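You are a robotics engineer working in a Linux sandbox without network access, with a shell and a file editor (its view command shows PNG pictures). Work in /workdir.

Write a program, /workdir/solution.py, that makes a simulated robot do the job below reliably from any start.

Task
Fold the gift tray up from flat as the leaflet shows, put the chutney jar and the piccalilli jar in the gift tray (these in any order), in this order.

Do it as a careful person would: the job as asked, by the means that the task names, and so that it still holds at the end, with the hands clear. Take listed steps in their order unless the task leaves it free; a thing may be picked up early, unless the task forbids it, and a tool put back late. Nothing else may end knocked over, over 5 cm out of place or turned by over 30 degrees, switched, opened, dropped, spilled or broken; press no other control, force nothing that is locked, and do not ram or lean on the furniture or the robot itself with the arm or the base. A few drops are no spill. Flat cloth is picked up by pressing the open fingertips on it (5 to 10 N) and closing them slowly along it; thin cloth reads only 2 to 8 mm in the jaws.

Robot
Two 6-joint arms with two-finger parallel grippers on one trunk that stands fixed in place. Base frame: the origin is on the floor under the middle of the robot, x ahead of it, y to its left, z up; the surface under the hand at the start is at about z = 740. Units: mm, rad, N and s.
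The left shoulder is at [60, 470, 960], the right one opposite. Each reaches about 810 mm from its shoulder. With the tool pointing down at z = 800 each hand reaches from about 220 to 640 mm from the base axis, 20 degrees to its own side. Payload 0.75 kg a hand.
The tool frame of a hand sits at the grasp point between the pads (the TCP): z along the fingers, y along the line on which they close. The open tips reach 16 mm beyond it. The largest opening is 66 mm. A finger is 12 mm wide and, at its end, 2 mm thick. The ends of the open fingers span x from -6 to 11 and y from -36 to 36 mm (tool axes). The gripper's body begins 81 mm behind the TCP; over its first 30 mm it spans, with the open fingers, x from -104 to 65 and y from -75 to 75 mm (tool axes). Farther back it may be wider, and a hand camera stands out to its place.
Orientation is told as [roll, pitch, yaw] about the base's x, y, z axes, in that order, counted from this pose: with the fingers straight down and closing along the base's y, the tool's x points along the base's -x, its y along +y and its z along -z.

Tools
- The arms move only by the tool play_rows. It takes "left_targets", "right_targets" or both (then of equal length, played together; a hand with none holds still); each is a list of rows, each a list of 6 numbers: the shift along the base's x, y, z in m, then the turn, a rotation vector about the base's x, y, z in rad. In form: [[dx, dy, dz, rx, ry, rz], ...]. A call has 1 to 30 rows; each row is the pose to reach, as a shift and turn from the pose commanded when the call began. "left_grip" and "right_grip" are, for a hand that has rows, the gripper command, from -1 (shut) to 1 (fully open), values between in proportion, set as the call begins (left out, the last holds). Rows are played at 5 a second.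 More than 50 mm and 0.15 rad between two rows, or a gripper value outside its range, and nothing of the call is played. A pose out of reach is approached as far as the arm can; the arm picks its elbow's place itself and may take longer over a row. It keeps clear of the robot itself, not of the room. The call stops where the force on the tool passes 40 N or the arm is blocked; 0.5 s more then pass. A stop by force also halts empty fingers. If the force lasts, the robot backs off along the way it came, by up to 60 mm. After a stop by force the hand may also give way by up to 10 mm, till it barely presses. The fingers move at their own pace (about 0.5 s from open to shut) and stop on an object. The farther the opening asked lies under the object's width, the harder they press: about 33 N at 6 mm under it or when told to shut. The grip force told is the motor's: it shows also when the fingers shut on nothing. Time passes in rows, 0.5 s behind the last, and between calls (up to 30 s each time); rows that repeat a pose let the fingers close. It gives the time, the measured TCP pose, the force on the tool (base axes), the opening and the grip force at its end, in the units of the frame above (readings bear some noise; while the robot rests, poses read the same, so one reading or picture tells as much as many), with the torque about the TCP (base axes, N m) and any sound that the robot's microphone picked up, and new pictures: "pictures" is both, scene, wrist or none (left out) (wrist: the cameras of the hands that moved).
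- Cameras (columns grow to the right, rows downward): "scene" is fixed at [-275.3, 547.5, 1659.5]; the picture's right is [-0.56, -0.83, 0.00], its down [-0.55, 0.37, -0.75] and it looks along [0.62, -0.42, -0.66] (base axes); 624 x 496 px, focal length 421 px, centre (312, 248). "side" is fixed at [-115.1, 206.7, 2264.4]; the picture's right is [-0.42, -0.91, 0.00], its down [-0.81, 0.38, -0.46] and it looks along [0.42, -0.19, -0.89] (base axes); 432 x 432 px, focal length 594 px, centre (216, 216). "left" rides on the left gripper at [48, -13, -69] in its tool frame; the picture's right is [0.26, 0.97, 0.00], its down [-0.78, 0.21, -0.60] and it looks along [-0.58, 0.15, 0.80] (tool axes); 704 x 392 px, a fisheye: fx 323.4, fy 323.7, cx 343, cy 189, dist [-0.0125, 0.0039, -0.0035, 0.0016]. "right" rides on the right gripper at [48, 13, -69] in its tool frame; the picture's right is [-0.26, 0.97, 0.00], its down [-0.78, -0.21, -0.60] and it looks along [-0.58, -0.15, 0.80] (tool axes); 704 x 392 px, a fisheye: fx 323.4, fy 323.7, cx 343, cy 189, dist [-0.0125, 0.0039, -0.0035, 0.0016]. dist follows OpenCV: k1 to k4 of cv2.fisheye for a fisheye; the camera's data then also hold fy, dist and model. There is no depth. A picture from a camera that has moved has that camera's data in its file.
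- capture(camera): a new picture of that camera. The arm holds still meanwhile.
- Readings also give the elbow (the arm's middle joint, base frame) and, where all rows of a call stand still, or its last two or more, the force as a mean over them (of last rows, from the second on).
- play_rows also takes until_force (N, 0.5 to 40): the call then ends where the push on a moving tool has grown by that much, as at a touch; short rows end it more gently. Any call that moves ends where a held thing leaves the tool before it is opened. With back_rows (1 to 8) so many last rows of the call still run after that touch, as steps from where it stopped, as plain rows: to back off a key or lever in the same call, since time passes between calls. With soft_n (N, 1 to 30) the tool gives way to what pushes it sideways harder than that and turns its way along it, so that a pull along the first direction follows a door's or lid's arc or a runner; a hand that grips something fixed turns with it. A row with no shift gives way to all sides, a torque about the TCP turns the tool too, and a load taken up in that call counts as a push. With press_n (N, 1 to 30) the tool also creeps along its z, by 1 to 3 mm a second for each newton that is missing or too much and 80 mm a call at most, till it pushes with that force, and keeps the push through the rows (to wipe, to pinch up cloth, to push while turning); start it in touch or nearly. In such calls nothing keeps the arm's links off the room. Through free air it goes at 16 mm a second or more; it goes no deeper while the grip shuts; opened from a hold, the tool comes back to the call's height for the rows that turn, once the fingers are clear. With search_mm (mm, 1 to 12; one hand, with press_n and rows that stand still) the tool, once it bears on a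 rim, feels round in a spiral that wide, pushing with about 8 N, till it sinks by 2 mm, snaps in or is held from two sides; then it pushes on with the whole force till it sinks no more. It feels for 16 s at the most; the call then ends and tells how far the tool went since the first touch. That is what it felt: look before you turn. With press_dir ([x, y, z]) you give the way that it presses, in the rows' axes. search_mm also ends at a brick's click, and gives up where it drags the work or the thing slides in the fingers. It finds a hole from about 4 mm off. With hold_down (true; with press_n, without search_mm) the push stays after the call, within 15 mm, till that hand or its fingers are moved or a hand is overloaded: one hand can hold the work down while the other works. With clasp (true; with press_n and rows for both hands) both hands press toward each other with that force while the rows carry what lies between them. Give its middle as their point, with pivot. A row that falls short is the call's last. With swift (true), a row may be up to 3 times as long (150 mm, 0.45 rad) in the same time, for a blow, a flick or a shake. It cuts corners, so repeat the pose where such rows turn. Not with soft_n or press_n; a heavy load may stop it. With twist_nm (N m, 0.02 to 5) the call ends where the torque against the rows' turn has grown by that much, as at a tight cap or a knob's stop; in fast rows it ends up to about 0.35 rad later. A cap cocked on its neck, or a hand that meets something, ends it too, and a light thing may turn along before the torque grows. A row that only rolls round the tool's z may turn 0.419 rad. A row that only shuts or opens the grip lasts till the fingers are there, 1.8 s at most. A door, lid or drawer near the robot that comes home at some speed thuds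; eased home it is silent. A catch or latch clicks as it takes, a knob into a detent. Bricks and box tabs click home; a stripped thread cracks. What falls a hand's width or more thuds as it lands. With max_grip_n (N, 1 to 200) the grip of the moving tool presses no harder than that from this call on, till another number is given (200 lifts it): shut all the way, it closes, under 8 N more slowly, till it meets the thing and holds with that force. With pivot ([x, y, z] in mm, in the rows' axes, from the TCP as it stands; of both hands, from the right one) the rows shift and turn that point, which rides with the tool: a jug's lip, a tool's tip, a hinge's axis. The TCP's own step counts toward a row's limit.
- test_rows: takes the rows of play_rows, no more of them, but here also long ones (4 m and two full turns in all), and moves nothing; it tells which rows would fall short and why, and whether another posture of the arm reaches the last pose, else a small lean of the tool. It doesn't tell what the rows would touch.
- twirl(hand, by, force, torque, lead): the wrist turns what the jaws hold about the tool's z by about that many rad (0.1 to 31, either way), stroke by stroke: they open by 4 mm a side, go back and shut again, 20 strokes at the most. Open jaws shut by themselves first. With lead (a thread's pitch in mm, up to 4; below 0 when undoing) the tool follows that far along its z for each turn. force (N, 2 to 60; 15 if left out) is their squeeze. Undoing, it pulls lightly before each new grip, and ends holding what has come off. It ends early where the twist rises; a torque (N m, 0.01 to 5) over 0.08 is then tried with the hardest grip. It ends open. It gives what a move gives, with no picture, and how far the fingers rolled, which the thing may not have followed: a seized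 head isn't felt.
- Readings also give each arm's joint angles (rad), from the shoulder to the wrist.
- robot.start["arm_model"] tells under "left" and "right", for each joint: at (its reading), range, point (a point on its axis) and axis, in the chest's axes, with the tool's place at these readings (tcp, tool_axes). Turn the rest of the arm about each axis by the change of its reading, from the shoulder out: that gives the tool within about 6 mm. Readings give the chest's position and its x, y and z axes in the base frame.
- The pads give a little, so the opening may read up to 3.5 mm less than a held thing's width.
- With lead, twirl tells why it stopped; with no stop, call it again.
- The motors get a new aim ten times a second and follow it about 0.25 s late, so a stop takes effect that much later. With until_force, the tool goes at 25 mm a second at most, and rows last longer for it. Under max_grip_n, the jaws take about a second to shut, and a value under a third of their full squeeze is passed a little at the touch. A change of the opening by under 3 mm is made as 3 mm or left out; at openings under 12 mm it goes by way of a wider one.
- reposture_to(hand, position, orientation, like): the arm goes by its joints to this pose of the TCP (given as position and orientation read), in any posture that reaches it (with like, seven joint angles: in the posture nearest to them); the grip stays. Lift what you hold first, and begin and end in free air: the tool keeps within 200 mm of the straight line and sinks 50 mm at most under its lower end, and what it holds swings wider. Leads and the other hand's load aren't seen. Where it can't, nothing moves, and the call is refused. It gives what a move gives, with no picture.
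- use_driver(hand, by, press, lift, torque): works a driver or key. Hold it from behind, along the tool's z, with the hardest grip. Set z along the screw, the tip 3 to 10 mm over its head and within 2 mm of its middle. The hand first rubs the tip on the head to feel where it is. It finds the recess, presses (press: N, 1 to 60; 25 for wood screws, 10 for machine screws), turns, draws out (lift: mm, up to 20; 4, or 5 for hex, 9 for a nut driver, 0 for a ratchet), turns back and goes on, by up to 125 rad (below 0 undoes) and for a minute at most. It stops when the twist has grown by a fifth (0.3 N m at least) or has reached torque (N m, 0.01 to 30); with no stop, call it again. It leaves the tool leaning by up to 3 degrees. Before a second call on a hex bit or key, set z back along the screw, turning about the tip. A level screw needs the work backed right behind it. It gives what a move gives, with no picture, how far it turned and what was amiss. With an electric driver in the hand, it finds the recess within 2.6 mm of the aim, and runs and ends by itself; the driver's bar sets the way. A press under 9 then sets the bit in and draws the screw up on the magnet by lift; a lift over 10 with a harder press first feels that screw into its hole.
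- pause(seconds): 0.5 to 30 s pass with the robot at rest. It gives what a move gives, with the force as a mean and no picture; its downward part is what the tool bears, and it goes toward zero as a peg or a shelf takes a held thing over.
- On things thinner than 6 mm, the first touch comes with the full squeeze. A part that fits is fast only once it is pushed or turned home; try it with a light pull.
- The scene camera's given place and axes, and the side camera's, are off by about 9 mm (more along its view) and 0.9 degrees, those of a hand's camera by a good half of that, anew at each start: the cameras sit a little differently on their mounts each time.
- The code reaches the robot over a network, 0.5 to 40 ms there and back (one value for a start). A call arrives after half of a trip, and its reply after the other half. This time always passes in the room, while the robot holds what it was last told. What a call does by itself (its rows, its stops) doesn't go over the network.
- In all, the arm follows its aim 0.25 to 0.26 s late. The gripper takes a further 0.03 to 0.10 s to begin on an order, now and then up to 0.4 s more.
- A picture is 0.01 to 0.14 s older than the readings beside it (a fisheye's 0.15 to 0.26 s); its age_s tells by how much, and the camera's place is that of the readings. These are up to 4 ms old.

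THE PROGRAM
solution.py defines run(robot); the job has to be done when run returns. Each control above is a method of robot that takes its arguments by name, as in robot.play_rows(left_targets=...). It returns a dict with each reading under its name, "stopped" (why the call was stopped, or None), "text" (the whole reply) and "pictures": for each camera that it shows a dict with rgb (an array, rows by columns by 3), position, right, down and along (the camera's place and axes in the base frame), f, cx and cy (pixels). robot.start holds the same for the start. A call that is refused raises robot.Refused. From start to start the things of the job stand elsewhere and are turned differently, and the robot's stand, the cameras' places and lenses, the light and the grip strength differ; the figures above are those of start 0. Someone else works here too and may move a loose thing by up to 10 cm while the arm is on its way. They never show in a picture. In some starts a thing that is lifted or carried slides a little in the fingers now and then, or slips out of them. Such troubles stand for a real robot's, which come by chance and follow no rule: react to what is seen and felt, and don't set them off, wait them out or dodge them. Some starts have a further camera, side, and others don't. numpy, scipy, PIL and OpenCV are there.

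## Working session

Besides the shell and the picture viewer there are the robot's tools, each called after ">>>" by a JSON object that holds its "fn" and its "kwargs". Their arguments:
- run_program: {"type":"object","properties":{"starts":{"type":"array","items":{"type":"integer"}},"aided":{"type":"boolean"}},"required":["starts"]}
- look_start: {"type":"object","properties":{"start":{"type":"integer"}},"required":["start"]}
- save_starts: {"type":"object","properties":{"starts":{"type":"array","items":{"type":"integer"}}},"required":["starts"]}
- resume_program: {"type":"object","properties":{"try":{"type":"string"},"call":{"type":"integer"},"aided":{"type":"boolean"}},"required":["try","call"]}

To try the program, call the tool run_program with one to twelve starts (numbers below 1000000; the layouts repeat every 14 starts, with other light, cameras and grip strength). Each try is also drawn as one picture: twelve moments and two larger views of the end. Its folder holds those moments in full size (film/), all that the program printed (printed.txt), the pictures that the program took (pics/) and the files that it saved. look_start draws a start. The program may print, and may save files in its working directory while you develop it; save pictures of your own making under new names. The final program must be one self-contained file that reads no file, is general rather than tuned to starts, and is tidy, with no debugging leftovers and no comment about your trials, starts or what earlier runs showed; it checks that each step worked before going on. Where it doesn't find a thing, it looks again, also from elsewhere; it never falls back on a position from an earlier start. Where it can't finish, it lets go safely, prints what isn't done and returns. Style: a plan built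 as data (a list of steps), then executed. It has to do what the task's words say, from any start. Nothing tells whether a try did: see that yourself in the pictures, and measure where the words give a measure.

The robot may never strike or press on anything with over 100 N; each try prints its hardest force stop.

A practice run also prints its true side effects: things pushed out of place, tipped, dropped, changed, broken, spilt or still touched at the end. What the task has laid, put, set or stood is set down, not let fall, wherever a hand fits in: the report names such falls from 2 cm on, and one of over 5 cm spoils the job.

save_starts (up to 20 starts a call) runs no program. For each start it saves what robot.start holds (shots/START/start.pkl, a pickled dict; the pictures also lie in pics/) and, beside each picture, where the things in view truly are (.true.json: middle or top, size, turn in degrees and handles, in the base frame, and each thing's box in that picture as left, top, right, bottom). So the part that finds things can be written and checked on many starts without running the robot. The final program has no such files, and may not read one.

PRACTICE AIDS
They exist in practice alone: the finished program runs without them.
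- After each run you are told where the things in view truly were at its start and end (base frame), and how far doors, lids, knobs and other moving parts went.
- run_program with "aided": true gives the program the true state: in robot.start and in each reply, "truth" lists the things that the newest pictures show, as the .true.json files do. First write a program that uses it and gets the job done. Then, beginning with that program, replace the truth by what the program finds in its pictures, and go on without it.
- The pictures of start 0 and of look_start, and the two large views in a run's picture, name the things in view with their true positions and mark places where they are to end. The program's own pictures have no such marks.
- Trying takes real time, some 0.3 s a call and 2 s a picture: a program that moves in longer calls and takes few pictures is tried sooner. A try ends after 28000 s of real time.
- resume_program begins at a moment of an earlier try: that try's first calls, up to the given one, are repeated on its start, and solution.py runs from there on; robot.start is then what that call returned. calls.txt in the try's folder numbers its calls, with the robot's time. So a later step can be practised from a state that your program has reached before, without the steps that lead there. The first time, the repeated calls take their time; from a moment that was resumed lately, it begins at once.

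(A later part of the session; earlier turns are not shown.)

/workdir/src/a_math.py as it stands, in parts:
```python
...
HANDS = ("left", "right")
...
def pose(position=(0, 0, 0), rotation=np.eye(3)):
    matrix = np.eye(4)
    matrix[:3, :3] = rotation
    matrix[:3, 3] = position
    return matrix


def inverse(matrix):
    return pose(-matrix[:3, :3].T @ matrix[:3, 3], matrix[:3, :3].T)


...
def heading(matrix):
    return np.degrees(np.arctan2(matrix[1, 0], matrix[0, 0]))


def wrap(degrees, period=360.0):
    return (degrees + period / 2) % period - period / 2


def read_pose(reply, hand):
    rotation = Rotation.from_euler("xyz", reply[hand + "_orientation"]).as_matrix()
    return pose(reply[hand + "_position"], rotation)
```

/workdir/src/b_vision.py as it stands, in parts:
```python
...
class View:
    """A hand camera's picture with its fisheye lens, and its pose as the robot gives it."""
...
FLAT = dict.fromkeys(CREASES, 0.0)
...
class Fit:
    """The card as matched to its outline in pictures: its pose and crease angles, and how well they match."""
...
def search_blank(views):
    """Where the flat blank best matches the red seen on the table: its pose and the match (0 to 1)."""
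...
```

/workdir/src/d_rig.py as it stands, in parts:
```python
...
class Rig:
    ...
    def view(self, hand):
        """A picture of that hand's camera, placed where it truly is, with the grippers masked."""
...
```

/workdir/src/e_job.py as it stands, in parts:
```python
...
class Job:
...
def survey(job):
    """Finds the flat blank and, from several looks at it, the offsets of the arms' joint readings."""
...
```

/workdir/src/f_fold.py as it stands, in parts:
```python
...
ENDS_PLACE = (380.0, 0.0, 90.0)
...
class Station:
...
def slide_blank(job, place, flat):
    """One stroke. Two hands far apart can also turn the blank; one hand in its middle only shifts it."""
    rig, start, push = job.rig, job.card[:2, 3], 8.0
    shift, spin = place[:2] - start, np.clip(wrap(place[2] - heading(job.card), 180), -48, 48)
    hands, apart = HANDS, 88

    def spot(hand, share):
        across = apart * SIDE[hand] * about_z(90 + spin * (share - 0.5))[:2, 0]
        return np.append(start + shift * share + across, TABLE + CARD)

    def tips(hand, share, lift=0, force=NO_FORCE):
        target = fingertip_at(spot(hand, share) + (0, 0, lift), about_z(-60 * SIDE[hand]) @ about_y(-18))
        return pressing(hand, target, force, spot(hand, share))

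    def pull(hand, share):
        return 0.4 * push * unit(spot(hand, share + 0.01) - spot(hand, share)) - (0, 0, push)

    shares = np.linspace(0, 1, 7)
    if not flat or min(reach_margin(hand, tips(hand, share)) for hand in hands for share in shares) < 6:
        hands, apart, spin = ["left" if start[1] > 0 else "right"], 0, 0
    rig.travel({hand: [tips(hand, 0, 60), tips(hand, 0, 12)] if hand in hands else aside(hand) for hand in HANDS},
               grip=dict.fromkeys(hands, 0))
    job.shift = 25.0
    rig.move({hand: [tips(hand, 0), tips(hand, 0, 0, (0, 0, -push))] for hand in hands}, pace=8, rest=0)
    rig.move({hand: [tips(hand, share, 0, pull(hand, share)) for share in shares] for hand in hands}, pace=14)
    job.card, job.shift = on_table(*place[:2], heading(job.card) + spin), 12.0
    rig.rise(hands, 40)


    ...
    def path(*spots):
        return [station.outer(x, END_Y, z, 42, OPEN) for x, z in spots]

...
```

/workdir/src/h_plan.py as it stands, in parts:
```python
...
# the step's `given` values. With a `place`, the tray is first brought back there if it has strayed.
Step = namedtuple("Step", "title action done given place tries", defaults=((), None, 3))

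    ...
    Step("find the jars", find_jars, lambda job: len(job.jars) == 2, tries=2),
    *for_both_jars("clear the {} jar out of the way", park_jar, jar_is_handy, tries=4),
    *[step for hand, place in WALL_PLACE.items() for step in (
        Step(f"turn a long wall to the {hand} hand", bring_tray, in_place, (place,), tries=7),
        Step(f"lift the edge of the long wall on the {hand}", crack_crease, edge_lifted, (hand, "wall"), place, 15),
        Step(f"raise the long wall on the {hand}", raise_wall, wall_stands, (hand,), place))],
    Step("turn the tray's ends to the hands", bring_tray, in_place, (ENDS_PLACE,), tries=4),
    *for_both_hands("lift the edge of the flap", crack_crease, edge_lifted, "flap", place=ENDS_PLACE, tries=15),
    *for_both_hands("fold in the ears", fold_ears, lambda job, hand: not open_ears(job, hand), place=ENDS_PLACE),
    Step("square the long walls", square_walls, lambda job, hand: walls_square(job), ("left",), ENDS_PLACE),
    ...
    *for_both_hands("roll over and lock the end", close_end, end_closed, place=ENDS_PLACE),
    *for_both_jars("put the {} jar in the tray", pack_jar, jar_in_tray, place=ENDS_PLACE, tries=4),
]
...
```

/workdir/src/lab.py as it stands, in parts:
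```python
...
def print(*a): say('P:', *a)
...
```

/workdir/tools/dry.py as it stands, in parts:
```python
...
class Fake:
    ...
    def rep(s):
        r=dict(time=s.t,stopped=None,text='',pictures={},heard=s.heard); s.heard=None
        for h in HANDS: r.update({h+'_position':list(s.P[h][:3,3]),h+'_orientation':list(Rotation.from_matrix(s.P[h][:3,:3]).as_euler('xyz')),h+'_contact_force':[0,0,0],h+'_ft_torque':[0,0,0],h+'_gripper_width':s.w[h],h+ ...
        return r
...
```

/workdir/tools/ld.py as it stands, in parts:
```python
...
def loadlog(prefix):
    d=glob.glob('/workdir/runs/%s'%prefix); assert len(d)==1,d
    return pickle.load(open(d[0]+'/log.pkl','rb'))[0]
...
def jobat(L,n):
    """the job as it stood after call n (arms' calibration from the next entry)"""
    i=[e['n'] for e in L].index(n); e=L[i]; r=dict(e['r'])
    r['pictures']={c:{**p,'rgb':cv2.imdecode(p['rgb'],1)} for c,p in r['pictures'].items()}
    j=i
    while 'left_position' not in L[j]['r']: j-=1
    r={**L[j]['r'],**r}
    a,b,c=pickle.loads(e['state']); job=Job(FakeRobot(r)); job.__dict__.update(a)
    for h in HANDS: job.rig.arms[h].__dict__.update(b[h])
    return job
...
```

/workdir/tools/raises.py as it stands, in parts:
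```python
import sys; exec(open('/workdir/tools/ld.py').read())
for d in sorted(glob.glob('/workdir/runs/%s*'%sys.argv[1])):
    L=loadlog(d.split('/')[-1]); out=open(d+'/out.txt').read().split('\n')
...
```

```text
truly, at the start (base frame, mm): gift tray middle [403.0, -1.0, 741.0], turned 113.0 degrees; chutney jar middle [331.0, 268.0, 762.0], turned -137.0 degrees; gift tray inside top [399.0, -3.0, 742.0], turned 113.0 degrees; piccalilli jar middle [459.0, -294.0, 762.0], turned 138.0 degrees; gift tray left back ear middle [371.0, -132.0, 741.0], turned to 0.0 degrees (shut 90.0, open 0.0); gift tray left inner wall middle [469.0, -156.0, 741.0], turned to -0.0 degrees (shut 90.0, open 0.0); gift tray left wall top middle [458.0, -130.0, 741.0], turned to -0.0 degrees (shut 90.0, open 0.0); gift tray left outer wall middle [447.0, -104.0, 741.0], turned to 0.0 degrees (shut 90.0, open 0.0); gift tray back wall middle [327.0, -34.0, 741.0], turned to -0.0 degrees (shut 90.0, open 0.0); gift tray right wall top middle [348.0, 128.0, 741.0], turned to -0.0 degrees (shut 90.0, open 0.0); gift tray right outer wall middle [359.0, 102.0, 741.0], turned to 0.0 degrees (shut 90.0, open 0.0); gift tray right inner wall middle [337.0, 153.0, 741.0], turned to -0.0 degrees (shut 90.0, open 0.0); gift tray left front ear middle [519.0, -69.0, 741.0], turned to -0.0 degrees (shut 90.0, open 0.0); gift tray right back ear middle [286.0, 66.0, 741.0], turned to -0.0 degrees (shut 90.0, open 0.0); gift tray right front ear middle [434.0, 129.0, 741.0], turned to -0.0 degrees (shut 90.0, open 0.0); gift tray front wall middle [478.0, 31.0, 741.0], turned to -0.0 degrees (shut 90.0, open 0.0)
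truly, at the end (base frame, mm): gift tray middle [374.0, -2.0, 741.0], turned -91.0 degrees; chutney jar middle [370.0, 33.0, 764.0], turned 141.0 degrees; gift tray inside top [378.0, -2.0, 742.0], turned -91.0 degrees; piccalilli jar middle [369.0, -35.0, 764.0], turned -146.0 degrees; gift tray right wall top middle [373.0, -86.0, 793.0], turned to 89.0 degrees (shut 90.0, open 0.0); gift tray left wall top middle [375.0, 82.0, 793.0], turned to 89.6 degrees (shut 90.0, open 0.0); gift tray right outer wall middle [373.0, -88.0, 767.0], turned to 89.5 degrees (shut 90.0, open 0.0); gift tray right inner wall middle [373.0, -83.0, 767.0], turned to 91.1 degrees (shut 90.0, open 0.0); gift tray left outer wall middle [375.0, 84.0, 767.0], turned to 89.5 degrees (shut 90.0, open 0.0); gift tray left inner wall middle [375.0, 79.0, 767.0], turned to 90.8 degrees (shut 90.0, open 0.0); gift tray right front ear middle [341.0, -85.0, 766.0], turned to 89.5 degrees (shut 90.0, open 0.0); gift tray right back ear middle [405.0, -86.0, 765.0], turned to 89.5 degrees (shut 90.0, open 0.0); gift tray left front ear middle [343.0, 82.0, 766.0], turned to 89.5 degrees (shut 90.0, open 0.0); gift tray left back ear middle [407.0, 81.0, 765.0], turned to 89.5 degrees (shut 90.0, open 0.0); gift tray front wall middle [318.0, -1.0, 767.0], turned to 89.3 degrees (shut 90.0, open 0.0); gift tray back wall middle [430.0, -3.0, 767.0], turned to 89.9 degrees (shut 90.0, open 0.0)
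truly, parts that move: gift tray left back ear turns from 90 (shut) to 0 (open) degrees: 0 at the start, -27.7 to 156.9 on the way, 89.5 at the end; gift tray left inner wall turns from 90 (shut) to 0 (open) degrees: -0 at the start, -0 to 107.1 on the way, 90.8 at the end; gift tray left wall top turns from 90 (shut) to 0 (open) degrees: -0 at the start, -0 to 100.6 on the way, 89.6 at the end; gift tray left outer wall turns from 90 (shut) to 0 (open) degrees: 0 at the start, -0.2 to 90.6 on the way, 89.5 at the end; gift tray back wall turns from 90 (shut) to 0 (open) degrees: -0 at the start, -0.1 to 149.8 on the way, 89.9 at the end; gift tray right wall top turns from 90 (shut) to 0 (open) degrees: -0 at the start, -0 to 103.5 on the way, 89 at the end; gift tray right outer wall turns from 90 (shut) to 0 (open) degrees: 0 at the start, -0.2 to 90.6 on the way, 89.5 at the end; gift tray right inner wall turns from 90 (shut) to 0 (open) degrees: -0 at the start, -0.2 to 99.3 on the way, 91.1 at the end
find the flat tray
find the jars
clear the left jar out of the way
clear the right jar out of the way
  the jar is no longer under the hand
clear the right jar out of the way
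turn a long wall to the right hand
turn a long wall to the right hand
turn a long wall to the right hand
lift the edge of the long wall on the right
raise the long wall on the right
turn a long wall to the left hand
lift the edge of the long wall on the left
lift the edge of the long wall on the left
raise the long wall on the left
turn the tray's ends to the hands
lift the edge of the flap on the right
lift the edge of the flap on the left
lift the edge of the flap on the left
fold in the ears on the right
fold in the ears on the left
square the long walls
lift the end on the right
lift the end on the left
roll over and lock the end on the right
roll over and lock the end on the left
put the left jar in the tray
put the right jar in the tray
The tray is folded and holds both jars.

start 160: the program ran to its end; ended at 668 s after 297 calls; force stops 2, the hardest at 40 N; side effects: none; picture: runs/059_start160/film.png
truly, at the start (base frame, mm): gift tray middle [372.0, -61.0, 741.0], turned -24.0 degrees; chutney jar middle [451.0, 257.0, 762.0], turned -40.0 degrees; gift tray inside top [374.0, -58.0, 742.0], turned -24.0 degrees; piccalilli jar middle [547.0, -341.0, 762.0], turned 119.0 degrees; gift tray left back ear middle [306.0, 56.0, 741.0], turned to 0.0 degrees (shut 90.0, open 0.0); gift tray back wall middle [405.0, 14.0, 741.0], turned to -0.0 degrees (shut 90.0, open 0.0); gift tray left outer wall middle [270.0, -16.0, 741.0], turned to 0.0 degrees (shut 90.0, open 0.0); gift tray left wall top middle [244.0, -5.0, 741.0], turned to -0.0 degrees (shut 90.0, open 0.0); gift tray left inner wall middle [218.0, 6.0, 741.0], turned to -0.0 degrees (shut 90.0, open 0.0); gift tray right back ear middle [503.0, -31.0, 741.0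], turned to -0.0 degrees (shut 90.0, open 0.0); gift tray left front ear middle [241.0, -92.0, 741.0], turned to -0.0 degrees (shut 90.0, open 0.0); gift tray front wall middle [339.0, -137.0, 741.0], turned to -0.0 degrees (shut 90.0, open 0.0); gift tray right outer wall middle [475.0, -106.0, 741.0], turned to 0.0 degrees (shut 90.0, open 0.0); gift tray right wall top middle [501.0, -118.0, 741.0], turned to -0.0 degrees (shut 90.0, open 0.0); gift tray right front ear middle [439.0, -178.0, 741.0], turned to -0.0 degrees (shut 90.0, open 0.0); gift tray right inner wall middle [526.0, -129.0, 741.0], turned to -0.0 degrees (shut 90.0, open 0.0)
truly, at the end (base frame, mm): gift tray middle [378.0, -6.0, 741.0], turned -90.0 degrees; chutney jar middle [376.0, 30.0, 764.0], turned -111.0 degrees; gift tray inside top [382.0, -6.0, 742.0], turned -90.0 degrees; piccalilli jar middle [379.0, -40.0, 764.0], turned -166.0 degrees; gift tray right wall top middle [378.0, -90.0, 793.0], turned to 89.4 degrees (shut 90.0, open 0.0); gift tray left wall top middle [378.0, 78.0, 793.0], turned to 89.2 degrees (shut 90.0, open 0.0); gift tray right outer wall middle [378.0, -92.0, 767.0], turned to 89.5 degrees (shut 90.0, open 0.0); gift tray right inner wall middle [378.0, -88.0, 767.0], turned to 90.7 degrees (shut 90.0, open 0.0); gift tray left outer wall middle [378.0, 80.0, 767.0], turned to 89.5 degrees (shut 90.0, open 0.0); gift tray right front ear middle [346.0, -90.0, 765.0], turned to 89.5 degrees (shut 90.0, open 0.0); gift tray left inner wall middle [378.0, 75.0, 767.0], turned to 91.2 degrees (shut 90.0, open 0.0); gift tray right back ear middle [409.0, -90.0, 766.0], turned to 89.5 degrees (shut 90.0, open 0.0); gift tray left front ear middle [346.0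, 77.0, 765.0], turned to 89.5 degrees (shut 90.0, open 0.0); gift tray left back ear middle [410.0, 77.0, 766.0], turned to 89.5 degrees (shut 90.0, open 0.0); gift tray front wall middle [322.0, -6.0, 767.0], turned to 90.0 degrees (shut 90.0, open 0.0); gift tray back wall middle [434.0, -6.0, 767.0], turned to 89.4 degrees (shut 90.0, open 0.0)
truly, parts that move: gift tray left back ear turns from 90 (shut) to 0 (open) degrees: 0 at the start, -25.6 to 157.9 on the way, 89.5 at the end; gift tray back wall turns from 90 (shut) to 0 (open) degrees: -0 at the start, -0.1 to 148.1 on the way, 89.4 at the end; gift tray left outer wall turns from 90 (shut) to 0 (open) degrees: 0 at the start, -0.2 to 90.6 on the way, 89.5 at the end; gift tray left wall top turns from 90 (shut) to 0 (open) degrees: -0 at the start, -0 to 103.5 on the way, 89.2 at the end; gift tray left inner wall turns from 90 (shut) to 0 (open) degrees: -0 at the start, -0.6 to 100 on the way, 91.2 at the end; gift tray right back ear turns from 90 (shut) to 0 (open) degrees: -0 at the start, -25.6 to 156.7 on the way, 89.5 at the end; gift tray left front ear turns from 90 (shut) to 0 (open) degrees: -0 at the start, -32.1 to 161 on the way, 89.5 at the end; gift tray front wall turns from 90 (shut) to 0 (open) degrees: -0 at the start, -0.1 to 150.8 on the way, 90 at the end
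find the flat tray
find the jars
clear the left jar out of the way
turn a long wall to the right hand
turn a long wall to the right hand
turn a long wall to the right hand
turn a long wall to the right hand
lift the edge of the long wall on the right
lift the edge of the long wall on the right
  stopped in row 2 (right hand): the force on the tool passed its limit at 40 N (the readings are from after the stop); the commanded pose is now the measured one
lift the edge of the long wall on the right
lift the edge of the long wall on the right
lift the edge of the long wall on the right
  stopped in row 8 (right hand): the force on the tool passed its limit at 40 N (the readings are from after the stop); the commanded pose is now the measured one
raise the long wall on the right
turn a long wall to the left hand
lift the edge of the long wall on the left
lift the edge of the long wall on the left
raise the long wall on the left
turn the tray's ends to the hands
lift the edge of the flap on the right
lift the edge of the flap on the left
fold in the ears on the right
fold in the ears on the left
square the long walls
lift the end on the right
lift the end on the left
roll over and lock the end on the right
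roll over and lock the end on the left
put the left jar in the tray
  the jar is no longer under the hand
put the left jar in the tray
put the right jar in the tray
The tray is folded and holds both jars.

start 161: the program ran to its end; ended at 618 s after 268 calls; force stops 0; side effects: none; picture: runs/059_start161/film.png
truly, at the start (base frame, mm): gift tray middle [424.0, 90.0, 741.0], turned 113.0 degrees; chutney jar middle [506.0, 296.0, 762.0], turned 12.0 degrees; gift tray inside top [420.0, 88.0, 742.0], turned 113.0 degrees; piccalilli jar middle [370.0, -298.0, 762.0], turned -43.0 degrees; gift tray left back ear middle [392.0, -41.0, 741.0], turned to 0.0 degrees (shut 90.0, open 0.0); gift tray right back ear middle [308.0, 158.0, 741.0], turned to -0.0 degrees (shut 90.0, open 0.0); gift tray left wall top middle [478.0, -40.0, 741.0], turned to -0.0 degrees (shut 90.0, open 0.0); gift tray left inner wall middle [489.0, -65.0, 741.0], turned to -0.0 degrees (shut 90.0, open 0.0); gift tray right outer wall middle [380.0, 193.0, 741.0], turned to 0.0 degrees (shut 90.0, open 0.0); gift tray left outer wall middle [467.0, -14.0, 741.0], turned to 0.0 degrees (shut 90.0, open 0.0); gift tray back wall middle [348.0, 58.0, 741.0], turned to -0.0 degrees (shut 90.0, open 0.0); gift tray right wall top middle [369.0, 219.0, 741.0], turned to -0.0 degrees (shut 90.0, open 0.0); gift tray right inner wall middle [358.0, 244.0, 741.0], turned to -0.0 degrees (shut 90.0, open 0.0); gift tray right front ear middle [456.0, 220.0, 741.0], turned to -0.0 degrees (shut 90.0, open 0.0); gift tray front wall middle [499.0, 121.0, 741.0], turned to -0.0 degrees (shut 90.0, open 0.0); gift tray left front ear middle [540.0, 21.0, 741.0], turned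 to -0.0 degrees (shut 90.0, open 0.0)
truly, at the end (base frame, mm): gift tray middle [377.0, 4.0, 741.0], turned -90.0 degrees; chutney jar middle [374.0, 38.0, 764.0], turned -67.0 degrees; gift tray inside top [381.0, 4.0, 742.0], turned -90.0 degrees; piccalilli jar middle [377.0, -30.0, 764.0], turned 39.0 degrees; gift tray right wall top middle [378.0, -80.0, 793.0], turned to 90.7 degrees (shut 90.0, open 0.0); gift tray left wall top middle [377.0, 87.0, 793.0], turned to 90.5 degrees (shut 90.0, open 0.0); gift tray right outer wall middle [378.0, -82.0, 767.0], turned to 89.5 degrees (shut 90.0, open 0.0); gift tray right inner wall middle [378.0, -78.0, 767.0], turned to 89.4 degrees (shut 90.0, open 0.0); gift tray right back ear middle [409.0, -80.0, 766.0], turned to 89.5 degrees (shut 90.0, open 0.0); gift tray left outer wall middle [377.0, 90.0, 767.0], turned to 89.5 degrees (shut 90.0, open 0.0); gift tray left inner wall middle [377.0, 85.0, 767.0], turned to 89.9 degrees (shut 90.0, open 0.0); gift tray left front ear middle [345.0, 87.0, 766.0], turned to 89.5 degrees (shut 90.0, open 0.0); gift tray left back ear middle [409.0, 87.0, 766.0], turned to 89.5 degrees (shut 90.0, open 0.0); gift tray front wall middle [321.0, 4.0, 767.0], turned to 89.3 degrees (shut 90.0, open 0.0); gift tray back wall middle [434.0, 4.0, 767.0], turned to 89.3 degrees (shut 90.0, open 0.0); leaflet middle [808.0, 128.0, 873.0], turned -78.0 degrees
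truly, parts that move: gift tray left back ear turns from 90 (shut) to 0 (open) degrees: 0 at the start, -22.4 to 159.7 on the way, 89.5 at the end; gift tray right back ear turns from 90 (shut) to 0 (open) degrees: -0 at the start, -22.4 to 156.3 on the way, 89.5 at the end; gift tray left wall top turns from 90 (shut) to 0 (open) degrees: -0 at the start, -0 to 103.9 on the way, 90.5 at the end; gift tray left inner wall turns from 90 (shut) to 0 (open) degrees: -0 at the start, -0.6 to 106.7 on the way, 89.9 at the end; gift tray right outer wall turns from 90 (shut) to 0 (open) degrees: 0 at the start, -0.2 to 90.6 on the way, 89.5 at the end; gift tray left outer wall turns from 90 (shut) to 0 (open) degrees: 0 at the start, -0.2 to 90.6 on the way, 89.5 at the end; gift tray back wall turns from 90 (shut) to 0 (open) degrees: -0 at the start, -0.1 to 146.9 on the way, 89.3 at the end; gift tray right wall top turns from 90 (shut) to 0 (open) degrees: -0 at the start, -0 to 103.3 on the way, 90.7 at the end
find the flat tray
find the jars
clear the left jar out of the way
clear the right jar out of the way
turn a long wall to the right hand
turn a long wall to the right hand
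turn a long wall to the right hand
lift the edge of the long wall on the right
lift the edge of the long wall on the right
raise the long wall on the right
turn a long wall to the left hand
lift the edge of the long wall on the left
raise the long wall on the left
turn the tray's ends to the hands
lift the edge of the flap on the right
lift the edge of the flap on the left
fold in the ears on the right
fold in the ears on the left
square the long walls
lift the end on the right
lift the end on the left
roll over and lock the end on the right
roll over and lock the end on the left
put the left jar in the tray
put the right jar in the tray
The tray is folded and holds both jars.
```

View /workdir/runs/059_start152/film.png

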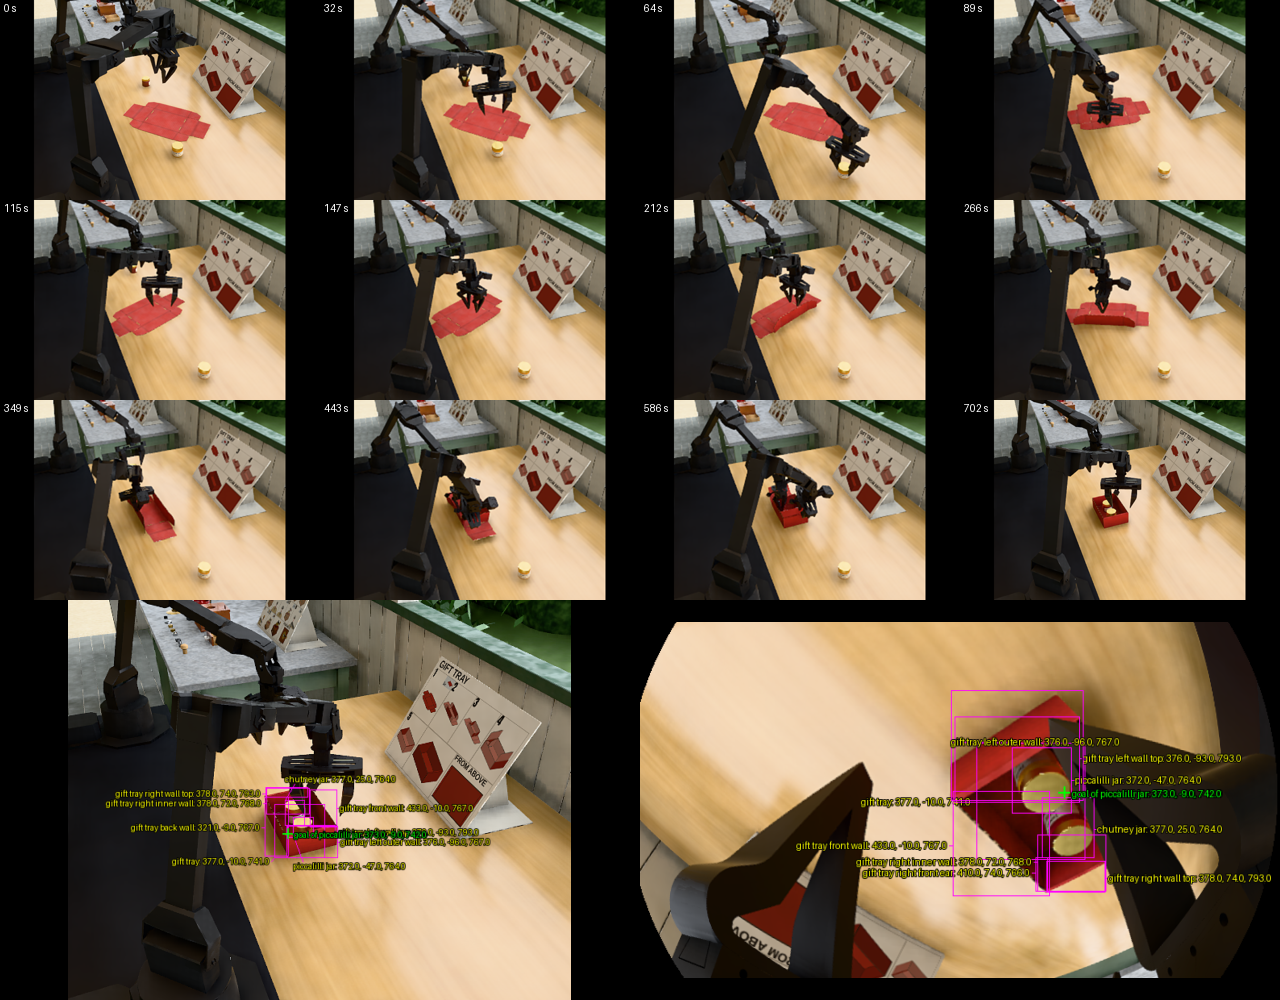

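```bash
cd /workdir
python3 - <<'E'
import glob,collections,re
mx=collections.defaultdict(list)
for d in sorted(glob.glob('/workdir/runs/0[345]*')):
    n=d.split('/')[-1]
    if n[:3] not in('037','043','049','054','059'): continue
    c=collections.Counter(l.strip() for l in open(d+'/printed.txt') if not l.startswith(' '))
    for k,v in c.items(): mx[k[:60]].append((v,n[-3:]))
for k,v in mx.items():
    if k.startswith(('Not','The')): continue
    print('%-50s'%k,sorted(collections.Counter(a for a,b in v).items()),sorted(v)[-3:])
E
```

```text
find the flat tray                                 [(1, 60)] [(1, '159'), (1, '160'), (1, '161')]
find the jars                                      [(1, 60)] [(1, '159'), (1, '160'), (1, '161')]
clear the left jar out of the way                  [(1, 43), (2, 4), (4, 1)] [(2, '122'), (2, '147'), (4, '126')]
clear the right jar out of the way                 [(1, 38), (2, 3)] [(2, '106'), (2, '150'), (2, '159')]
turn a long wall to the right hand                 [(1, 12), (2, 30), (3, 15), (4, 1), (6, 1)] [(3, '161'), (4, '160'), (6, '152')]
lift the edge of the long wall on the right        [(1, 25), (2, 22), (3, 8), (4, 2), (5, 1), (10, 1)] [(4, '158'), (5, '160'), (10, '146')]
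raise the long wall on the right                   [(1, 58)] [(1, '159'), (1, '160'), (1, '161')]
turn a long wall to the left hand                  [(1, 58)] [(1, '159'), (1, '160'), (1, '161')]
lift the edge of the long wall on the left         [(1, 30), (2, 23), (3, 3), (4, 1), (5, 1)] [(3, '156'), (4, '152'), (5, '109')]
raise the long wall on the left                    [(1, 58)] [(1, '159'), (1, '160'), (1, '161')]
turn the tray's ends to the hands                  [(1, 58)] [(1, '159'), (1, '160'), (1, '161')]
lift the edge of the flap on the right             [(1, 54), (2, 3), (3, 1)] [(2, '139'), (2, '155'), (3, '158')]
lift the edge of the flap on the left              [(1, 47), (2, 11)] [(2, '152'), (2, '154'), (2, '159')]
fold in the ears on the right                      [(1, 58)] [(1, '159'), (1, '160'), (1, '161')]
fold in the ears on the left                       [(1, 56), (2, 1), (3, 1)] [(1, '161'), (2, '116'), (3, '122')]
square the long walls                              [(1, 58)] [(1, '159'), (1, '160'), (1, '161')]
lift the end on the right                          [(1, 58)] [(1, '159'), (1, '160'), (1, '161')]
lift the end on the left                           [(1, 58)] [(1, '159'), (1, '160'), (1, '161')]
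roll over and lock the end on the right            [(1, 55), (2, 1), (3, 2)] [(2, '106'), (3, '111'), (3, '120')]
roll over and lock the end on the left             [(1, 55), (2, 1)] [(1, '160'), (1, '161'), (2, '144')]
put the left jar in the tray                       [(1, 54), (2, 2)] [(1, '161'), (2, '113'), (2, '160')]
put the right jar in the tray                      [(1, 53), (2, 3)] [(2, '109'), (2, '139'), (2, '151')]
```

```bash
cd /workdir; cat > tools/replay.py <<'E'
# usage: replay.py RUN N : the blank's pose at the first N two-hand looks of a clean run, from its pictures
exec(open('/workdir/tools/ld.py').read())
from PIL import Image
import os
D=glob.glob('/workdir/runs/%s*'%sys.argv[1])[0]+'/pics/'
e=loadlog('055_start146')[0]['r']
def P(n,h):
    j=json.load(open(D+'%03d_%s.json'%(n,h))); j['rgb']=np.array(Image.open(D+'%03d_%s.png'%(n,h)).convert('RGB')); return j
pairs=sorted(int(os.path.basename(f)[:3]) for f in glob.glob(D+'*_left.png') if os.path.exists(f.replace('left','right')))
import re
st=pickle.load(open(sys.argv[3],'rb'))
given={h:inverse(read_pose(st,h))@View(st['pictures'][h]).pose for h in HANDS}
def reply(n):
    r=dict(e); r['pictures']={}; r['stopped']=None
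    for h in HANDS:
        p=P(n,h); H=View(p).pose@inverse(given[h]); r['pictures'][h]=p
        r[h+'_position']=H[:3,3].tolist(); r[h+'_orientation']=Rotation.from_matrix(H[:3,:3]).as_euler('xyz').tolist()
    return r
class R:
    Refused=Exception
    def __init__(s): s.start=reply(0); s.q=pairs[1:]
    def play_rows(s,**k): return reply(s.q.pop(0))
r=R(); job=Job(r); survey(job)
for n in r.q[:int(sys.argv[2])]:
    job.rig.reply=reply(n); vs=[job.rig.view(h) for h in HANDS]
    c,m=search_blank(vs); f=Fit(vs,c,FLAT,{},4.0)
    print(n,'%.2f'%m,f.card[:2,3],'%.1f'%wrap(heading(f.card),180),f.count)
E
echo ok
```

```text
ok
```

>>> {"fn": "save_starts", "kwargs": {"starts": [152,160]}}

```text
shots/152: start.pkl, pics/000_scene.true.json, pics/000_right.true.json, pics/000_left.true.json, pics/000_side.true.json
shots/160: start.pkl, pics/000_scene.true.json, pics/000_right.true.json, pics/000_left.true.json, pics/000_side.true.json
```

```bash
cd /workdir; python3 tools/replay.py 059_start152 13 shots/152/start.pkl; echo; python3 tools/replay.py 059_start160 10 shots/160/start.pkl; awk '{d=$2-p; p=$2; printf "%s:%.1f%s ", $1,d,substr($4,1,1)}' runs/059_start152/calls.txt | cut -c1-800
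```

```text
6 0.85 [429.6 -77.6] -47.5 264
8 0.90 [428.6 -84.6] -47.3 326
9 0.85 [429.7 -77.6] -47.5 264
27 0.85 [429.7 -77.6] -47.5 266
44 0.85 [429.6 -77.6] -47.5 266
52 0.76 [373.5   7.7] -9.5 275
58 0.82 [384.4   9.8] 5.1 280
65 0.78 [376.3  -2.1] 16.3 284
71 0.78 [373.8   1.3] 19.5 284
78 0.79 [372.    2.1] 20.8 282
84 0.76 [367.1  -2.7] 23.1 282
93 0.77 [366.1  -2.2] 23.3 281
101 0.74 [366.1   0.8] 23.3 191

7 0.79 [375.8 -59.7] -23.5 264
8 0.67 [376.7 -63.1] -23.4 230
10 0.50 [408.3 -85.5] -45.5 17
11 0.79 [376.  -59.7] -23.5 262
29 0.79 [375.9 -59.5] -23.5 264
36 0.80 [371.8   3.2] 10.0 282
42 0.80 [375.6   6.3] 16.7 281
49 0.80 [370.1  -1.2] 21.5 286
56 0.78 [365.6   1.8] 23.8 285
65 0.79 [366.6   4.5] 23.9 286
1:2.4p 2:2.6p 3:2.4p 4:4.6p 5:3.8p 6:4.1p 7:4.9p 8:2.3p 9:0.1c 10:1.5p 11:0.1c 12:3.1p 13:2.8p 14:0.7p 15:3.0p 16:1.7p 17:1.5p 18:1.4p 19:1.3p 20:0.0c 21:4.2p 22:2.3p 23:0.0c 24:1.6p 25:0.0c 26:3.2p 27:2.9p 28:0.9p 29:2.9p 30:1.8p 31:1.5p 32:1.4p 33:1.5p 34:0.0c 35:4.3p 36:3.3p 37:1.7p 38:3.7p 39:1.6p 40:1.9p 41:2.8p 42:1.4p 43:2.3p 44:1.6p 45:1.9p 46:2.7p 47:1.3p 48:2.3p 49:1.8p 50:1.9p 51:2.7p 52:1.3p 53:2.4p 54:1.5p 55:2.0p 56:2.7p 57:1.4p 58:2.3p 59:1.6p 60:1.9p 61:2.8p 62:1.6p 63:2.3p 64:1.6p 65:2.0p 66:2.8p 67:0.0c 68:2.6p 69:1.8p 70:2.1p 71:2.2p 72:2.2p 73:2.8p 74:0.0c 75:2.6p 76:2.2p 77:2.2p 78:2.1p 79:2.2p 80:4.4p 81:1.1p 82:2.6p 83:0.0c 84:2.0p 85:1.6p 86:4.5p 87:1.1p 88:20.6p 89:2.7p 90:1.8p 91:3.9p 92:2.4p 93:1.6p 94:1.5p 95:2.7p 96:1.2p 97:1.5p 98:4.0p 99:2.8p 100:0.0c 101:2.6
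```

```bash
cd /workdir; python3 - <<'E'
import glob,re,numpy as np
w=lambda a:(a+90)%180-90
rows=[]
for f in sorted(glob.glob('runs/03[456]*/out.txt')+glob.glob('runs/046*/out.txt')+glob.glob('runs/055*/out.txt')):
    last=None;pend=False
    for l in open(f):
        if l.startswith('P: '): pend=l.startswith('P: turn a long wall to the right')
        m=re.match(r'\s+L\d+ lr ok \d+ [\d.]+ \((-?\d+) (-?\d+) (-?\d+)\)',l)
        if m:
            c=np.array(list(map(float,m.groups())))
            if pend and last is not None:
                cmd=np.clip(w(28-last[2]),-48,48); got=w(c[2]-last[2]); rows.append((abs(cmd),got*np.sign(cmd),f[5:17]))
            last=c
rows.sort()
print(' '.join('%d>%d'%r[:2] for r in rows))
E
```

```text
6>1 6>4 7>6 7>6 10>4 11>9 11>10 11>13 13>13 13>14 14>10 14>11 15>14 15>15 15>15 15>15 15>15 16>10 16>12 16>15 17>13 18>8 18>21 21>21 21>22 22>18 22>20 23>21 23>24 23>28 24>25 26>26 29>15 29>22 29>22 29>30 34>36 35>19 35>38 36>19 38>38 40>24 47>32 47>33 47>34 47>36 48>30 48>33 48>35 48>35 48>36 48>36 48>36 48>38 48>39 48>40 48>40 48>40 48>44 48>45 48>45 48>46 48>46 48>46 48>47 48>47 48>47
```

```bash
cd /workdir; python3 - <<'E'
p='/workdir/src/f_fold.py'; s=open(p).read()
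old='''    shift, spin = place[:2] - start, np.clip(wrap(place[2] - heading(job.card), 180), -48, 48)
'''
new='''    shift, spin = place[:2] - start, wrap(place[2] - heading(job.card), 180)
    spin = np.clip(spin + 3 * np.sign(spin), -48, 48)  # the blank trails the fingers
'''
assert old in s; s=s.replace(old,new); open(p,'w').write(s)
p='/workdir/src/h_plan.py'; s=open(p).read()
for a,b in (('in_place, (place,), tries=7)','in_place, (place,), tries=10)'),
 ('defaults=((), None, 3))','defaults=((), None, 5))'),
 ('(ENDS_PLACE,), tries=4)','(ENDS_PLACE,))'),
 ('jar_is_handy, tries=4)','jar_is_handy)'),
 ('place=ENDS_PLACE, tries=4)','place=ENDS_PLACE)')):
    assert a in s,a; s=s.replace(a,b)
open(p,'w').write(s)
E
cat src/[a-k]_*.py > solution.py; python3 -m py_compile solution.py && cp solution.py keep/v060.py; awk 'length>120' solution.py; diff keep/v059.py solution.py
```

```text
1057c1057,1058
<     shift, spin = place[:2] - start, np.clip(wrap(place[2] - heading(job.card), 180), -48, 48)
---
>     shift, spin = place[:2] - start, wrap(place[2] - heading(job.card), 180)
>     spin = np.clip(spin + 3 * np.sign(spin), -48, 48)  # the blank trails the fingers
1530c1531
< Step = namedtuple("Step", "title action done given place tries", defaults=((), None, 3))
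---
> Step = namedtuple("Step", "title action done given place tries", defaults=((), None, 5))
1544c1545
<     *for_both_jars("clear the {} jar out of the way", park_jar, jar_is_handy, tries=4),
---
>     *for_both_jars("clear the {} jar out of the way", park_jar, jar_is_handy),
1546c1547
<         Step(f"turn a long wall to the {hand} hand", bring_tray, in_place, (place,), tries=7),
---
>         Step(f"turn a long wall to the {hand} hand", bring_tray, in_place, (place,), tries=10),
1549c1550
<     Step("turn the tray's ends to the hands", bring_tray, in_place, (ENDS_PLACE,), tries=4),
---
>     Step("turn the tray's ends to the hands", bring_tray, in_place, (ENDS_PLACE,)),
1555c1556
<     *for_both_jars("put the {} jar in the tray", pack_jar, jar_in_tray, place=ENDS_PLACE, tries=4),
---
>     *for_both_jars("put the {} jar in the tray", pack_jar, jar_in_tray, place=ENDS_PLACE),
```

>>> {"fn": "run_program", "kwargs": {"starts": [162,163,164,165,166,167,168,169,170,171,172,174]}}

```text
start 162: the program ran to its end; ended at 542 s after 232 calls; force stops 0; side effects: none; picture: runs/061_start162/film.png
truly, at the start (base frame, mm): gift tray middle [422.0, -53.0, 741.0], turned -137.0 degrees; chutney jar middle [514.0, 411.0, 762.0], turned -145.0 degrees; gift tray inside top [425.0, -56.0, 742.0], turned -137.0 degrees; piccalilli jar middle [378.0, -318.0, 762.0], turned 91.0 degrees; gift tray right back ear middle [397.0, -185.0, 741.0], turned to -0.0 degrees (shut 90.0, open 0.0); gift tray right outer wall middle [340.0, -129.0, 741.0], turned to 0.0 degrees (shut 90.0, open 0.0); gift tray right wall top middle [319.0, -148.0, 741.0], turned to -0.0 degrees (shut 90.0, open 0.0); gift tray right inner wall middle [299.0, -167.0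, 741.0], turned to -0.0 degrees (shut 90.0, open 0.0); gift tray back wall middle [478.0, -113.0, 741.0], turned to -0.0 degrees (shut 90.0, open 0.0); gift tray right front ear middle [288.0, -67.0, 741.0], turned to -0.0 degrees (shut 90.0, open 0.0); gift tray front wall middle [366.0, 7.0, 741.0], turned to -0.0 degrees (shut 90.0, open 0.0); gift tray left back ear middle [556.0, -39.0, 741.0], turned to 0.0 degrees (shut 90.0, open 0.0); gift tray left outer wall middle [504.0, 23.0, 741.0], turned to 0.0 degrees (shut 90.0, open 0.0); gift tray left front ear middle [446.0, 79.0, 741.0], turned to -0.0 degrees (shut 90.0, open 0.0); gift tray left wall top middle [525.0, 42.0, 741.0], turned to -0.0 degrees (shut 90.0, open 0.0); gift tray left inner wall middle [545.0, 61.0, 741.0], turned to -0.0 degrees (shut 90.0, open 0.0)
truly, at the end (base frame, mm): gift tray middle [374.0, -5.0, 741.0], turned 88.0 degrees; chutney jar middle [373.0, 26.0, 764.0], turned 130.0 degrees; gift tray inside top [370.0, -5.0, 742.0], turned 88.0 degrees; piccalilli jar middle [374.0, -38.0, 764.0], turned 171.0 degrees; gift tray left wall top middle [372.0, -89.0, 793.0], turned to 90.4 degrees (shut 90.0, open 0.0); gift tray right wall top middle [376.0, 79.0, 793.0], turned to 90.0 degrees (shut 90.0, open 0.0); gift tray left outer wall middle [372.0, -91.0, 767.0], turned to 89.5 degrees (shut 90.0, open 0.0); gift tray right outer wall middle [376.0, 81.0, 767.0], turned to 89.5 degrees (shut 90.0, open 0.0); gift tray left inner wall middle [372.0, -86.0, 767.0], turned to 89.8 degrees (shut 90.0, open 0.0); gift tray right inner wall middle [376.0, 76.0, 767.0], turned to 90.4 degrees (shut 90.0, open 0.0); gift tray left front ear middle [403.0, -89.0, 766.0],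 turned to 89.5 degrees (shut 90.0, open 0.0); gift tray right back ear middle [344.0, 79.0, 766.0], turned to 89.5 degrees (shut 90.0, open 0.0); gift tray left back ear middle [340.0, -88.0, 766.0], turned to 89.5 degrees (shut 90.0, open 0.0); gift tray right front ear middle [408.0, 78.0, 766.0], turned to 89.5 degrees (shut 90.0, open 0.0); gift tray back wall middle [318.0, -3.0, 767.0], turned to 89.3 degrees (shut 90.0, open 0.0); gift tray front wall middle [430.0, -7.0, 767.0], turned to 89.3 degrees (shut 90.0, open 0.0)
truly, parts that move: gift tray right back ear turns from 90 (shut) to 0 (open) degrees: -0 at the start, -22.1 to 157.4 on the way, 89.5 at the end; gift tray right outer wall turns from 90 (shut) to 0 (open) degrees: 0 at the start, -0.2 to 90.6 on the way, 89.5 at the end; gift tray right wall top turns from 90 (shut) to 0 (open) degrees: -0 at the start, -0 to 103.2 on the way, 90 at the end; gift tray right inner wall turns from 90 (shut) to 0 (open) degrees: -0 at the start, -0.9 to 107.3 on the way, 90.4 at the end; gift tray back wall turns from 90 (shut) to 0 (open) degrees: -0 at the start, -0 to 146.8 on the way, 89.3 at the end; gift tray right front ear turns from 90 (shut) to 0 (open) degrees: -0 at the start, -20.9 to 158.4 on the way, 89.5 at the end; gift tray front wall turns from 90 (shut) to 0 (open) degrees: -0 at the start, -0.1 to 146.4 on the way, 89.3 at the end; gift tray left back ear turns from 90 (shut) to 0 (open) degrees: 0 at the start, -22.1 to 152.8 on the way, 89.5 at the end
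find the flat tray
find the jars
clear the right jar out of the way
turn a long wall to the right hand
lift the edge of the long wall on the right
raise the long wall on the right
turn a long wall to the left hand
lift the edge of the long wall on the left
raise the long wall on the left
turn the tray's ends to the hands
lift the edge of the flap on the right
lift the edge of the flap on the left
fold in the ears on the right
fold in the ears on the left
square the long walls
lift the end on the right
lift the end on the left
roll over and lock the end on the right
roll over and lock the end on the left
put the left jar in the tray
put the right jar in the tray
The tray is folded and holds both jars.

start 163: the program ran to its end; ended at 556 s after 232 calls; force stops 0; side effects: none; picture: runs/061_start163/film.png
truly, at the start (base frame, mm): gift tray middle [444.0, -152.0, 741.0], turned 81.0 degrees; chutney jar middle [536.0, 233.0, 762.0], turned 99.0 degrees; gift tray inside top [440.0, -152.0, 742.0], turned 81.0 degrees; piccalilli jar middle [327.0, -512.0, 762.0], turned -21.0 degrees; gift tray left back ear middle [348.0, -247.0, 741.0], turned to 0.0 degrees (shut 90.0, open 0.0); gift tray right back ear middle [381.0, -34.0, 741.0], turned to -0.0 degrees (shut 90.0, open 0.0); gift tray left wall top middle [423.0, -291.0, 741.0], turned to -0.0 degrees (shut 90.0, open 0.0); gift tray left inner wall middle [419.0, -319.0, 741.0], turned to -0.0 degrees (shut 90.0, open 0.0); gift tray left outer wall middle [427.0, -263.0, 741.0], turned to 0.0 degrees (shut 90.0, open 0.0); gift tray back wall middle [363.0, -140.0, 741.0], turned to -0.0 degrees (shut 90.0, open 0.0); gift tray right wall top middle [466.0, -14.0,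 741.0], turned to -0.0 degrees (shut 90.0, open 0.0); gift tray right inner wall middle [470.0, 14.0, 741.0], turned to -0.0 degrees (shut 90.0, open 0.0); gift tray right outer wall middle [462.0, -42.0, 741.0], turned to 0.0 degrees (shut 90.0, open 0.0); gift tray left front ear middle [507.0, -271.0, 741.0], turned to -0.0 degrees (shut 90.0, open 0.0); gift tray front wall middle [526.0, -165.0, 741.0], turned to -0.0 degrees (shut 90.0, open 0.0); gift tray right front ear middle [540.0, -58.0, 741.0], turned to -0.0 degrees (shut 90.0, open 0.0)
truly, at the end (base frame, mm): gift tray middle [380.0, -2.0, 741.0], turned -90.0 degrees; chutney jar middle [377.0, 31.0, 764.0], turned 36.0 degrees; gift tray inside top [384.0, -2.0, 742.0], turned -90.0 degrees; piccalilli jar middle [381.0, -39.0, 764.0], turned 79.0 degrees; gift tray right wall top middle [380.0, -86.0, 793.0], turned to 88.6 degrees (shut 90.0, open 0.0); gift tray left wall top middle [379.0, 81.0, 793.0], turned to 89.6 degrees (shut 90.0, open 0.0); gift tray right outer wall middle [380.0, -88.0, 767.0], turned to 89.5 degrees (shut 90.0, open 0.0); gift tray right inner wall middle [380.0, -83.0, 768.0], turned to 90.6 degrees (shut 90.0, open 0.0); gift tray right front ear middle [348.0, -86.0, 766.0], turned to 89.5 degrees (shut 90.0, open 0.0); gift tray right back ear middle [412.0, -86.0, 766.0], turned to 89.5 degrees (shut 90.0, open 0.0); gift tray left outer wall middle [379.0, 84.0, 767.0], turned to 89.5 degrees (shut 90.0, open 0.0); gift tray left inner wall middle [380.0, 79.0, 767.0], turned to 90.8 degrees (shut 90.0, open 0.0); gift tray left front ear middle [348.0, 81.0, 766.0], turned to 89.5 degrees (shut 90.0, open 0.0); gift tray left back ear middle [411.0, 81.0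, 766.0], turned to 89.5 degrees (shut 90.0, open 0.0); gift tray front wall middle [324.0, -3.0, 767.0], turned to 89.4 degrees (shut 90.0, open 0.0); gift tray back wall middle [436.0, -2.0, 767.0], turned to 89.3 degrees (shut 90.0, open 0.0)
truly, parts that move: gift tray left back ear turns from 90 (shut) to 0 (open) degrees: 0 at the start, -23.4 to 157.1 on the way, 89.5 at the end; gift tray right back ear turns from 90 (shut) to 0 (open) degrees: -0 at the start, -23.4 to 156.5 on the way, 89.5 at the end; gift tray left wall top turns from 90 (shut) to 0 (open) degrees: -0 at the start, -0 to 103.6 on the way, 89.6 at the end; gift tray left inner wall turns from 90 (shut) to 0 (open) degrees: -0 at the start, -0.1 to 103.7 on the way, 90.8 at the end; gift tray left outer wall turns from 90 (shut) to 0 (open) degrees: 0 at the start, -0.2 to 90.6 on the way, 89.5 at the end; gift tray back wall turns from 90 (shut) to 0 (open) degrees: -0 at the start, -0.1 to 147.3 on the way, 89.3 at the end; gift tray right wall top turns from 90 (shut) to 0 (open) degrees: -0 at the start, -0 to 94.4 on the way, 88.6 at the end; gift tray right inner wall turns from 90 (shut) to 0 (open) degrees: -0 at the start, -0.6 to 107 on the way, 90.6 at the end
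find the flat tray
find the jars
turn a long wall to the right hand
turn a long wall to the right hand
lift the edge of the long wall on the right
lift the edge of the long wall on the right
raise the long wall on the right
turn a long wall to the left hand
lift the edge of the long wall on the left
raise the long wall on the left
turn the tray's ends to the hands
lift the edge of the flap on the right
lift the edge of the flap on the left
fold in the ears on the right
fold in the ears on the left
square the long walls
lift the end on the right
lift the end on the left
roll over and lock the end on the right
roll over and lock the end on the left
put the left jar in the tray
put the right jar in the tray
The tray is folded and holds both jars.

start 164: the program ran to its end; ended at 71 s after 47 calls; force stops 0; side effects: none; picture: runs/061_start164/film.png
truly, at the start (base frame, mm): gift tray middle [372.0, -108.0, 741.0], turned -106.0 degrees; chutney jar middle [372.0, 233.0, 762.0], turned 124.0 degrees; gift tray inside top [376.0, -109.0, 742.0], turned -106.0 degrees; piccalilli jar middle [422.0, -309.0, 762.0], turned -175.0 degrees; gift tray right back ear middle [420.0, -234.0, 741.0], turned to -0.0 degrees (shut 90.0, open 0.0); gift tray right wall top middle [334.0, -243.0, 741.0], turned to -0.0 degrees (shut 90.0, open 0.0); gift tray right outer wall middle [342.0, -216.0, 741.0], turned to 0.0 degrees (shut 90.0, open 0.0); gift tray right inner wall middle [326.0, -270.0, 741.0], turned to -0.0 degrees (shut 90.0, open 0.0); gift tray back wall middle [451.0, -131.0, 741.0], turned to -0.0 degrees (shut 90.0, open 0.0); gift tray right front ear middle [265.0, -190.0, 741.0], turned to -0.0 degrees (shut 90.0, open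 0.0); gift tray left front ear middle [324.0, 17.0, 741.0], turned to -0.0 degrees (shut 90.0, open 0.0); gift tray front wall middle [293.0, -86.0, 741.0], turned to -0.0 degrees (shut 90.0, open 0.0); gift tray left inner wall middle [417.0, 54.0, 741.0], turned to -0.0 degrees (shut 90.0, open 0.0); gift tray left wall top middle [410.0, 27.0, 741.0], turned to -0.0 degrees (shut 90.0, open 0.0); gift tray left outer wall middle [402.0, 0.0, 741.0], turned to 0.0 degrees (shut 90.0, open 0.0); gift tray left back ear middle [478.0, -26.0, 741.0], turned to 0.0 degrees (shut 90.0, open 0.0)
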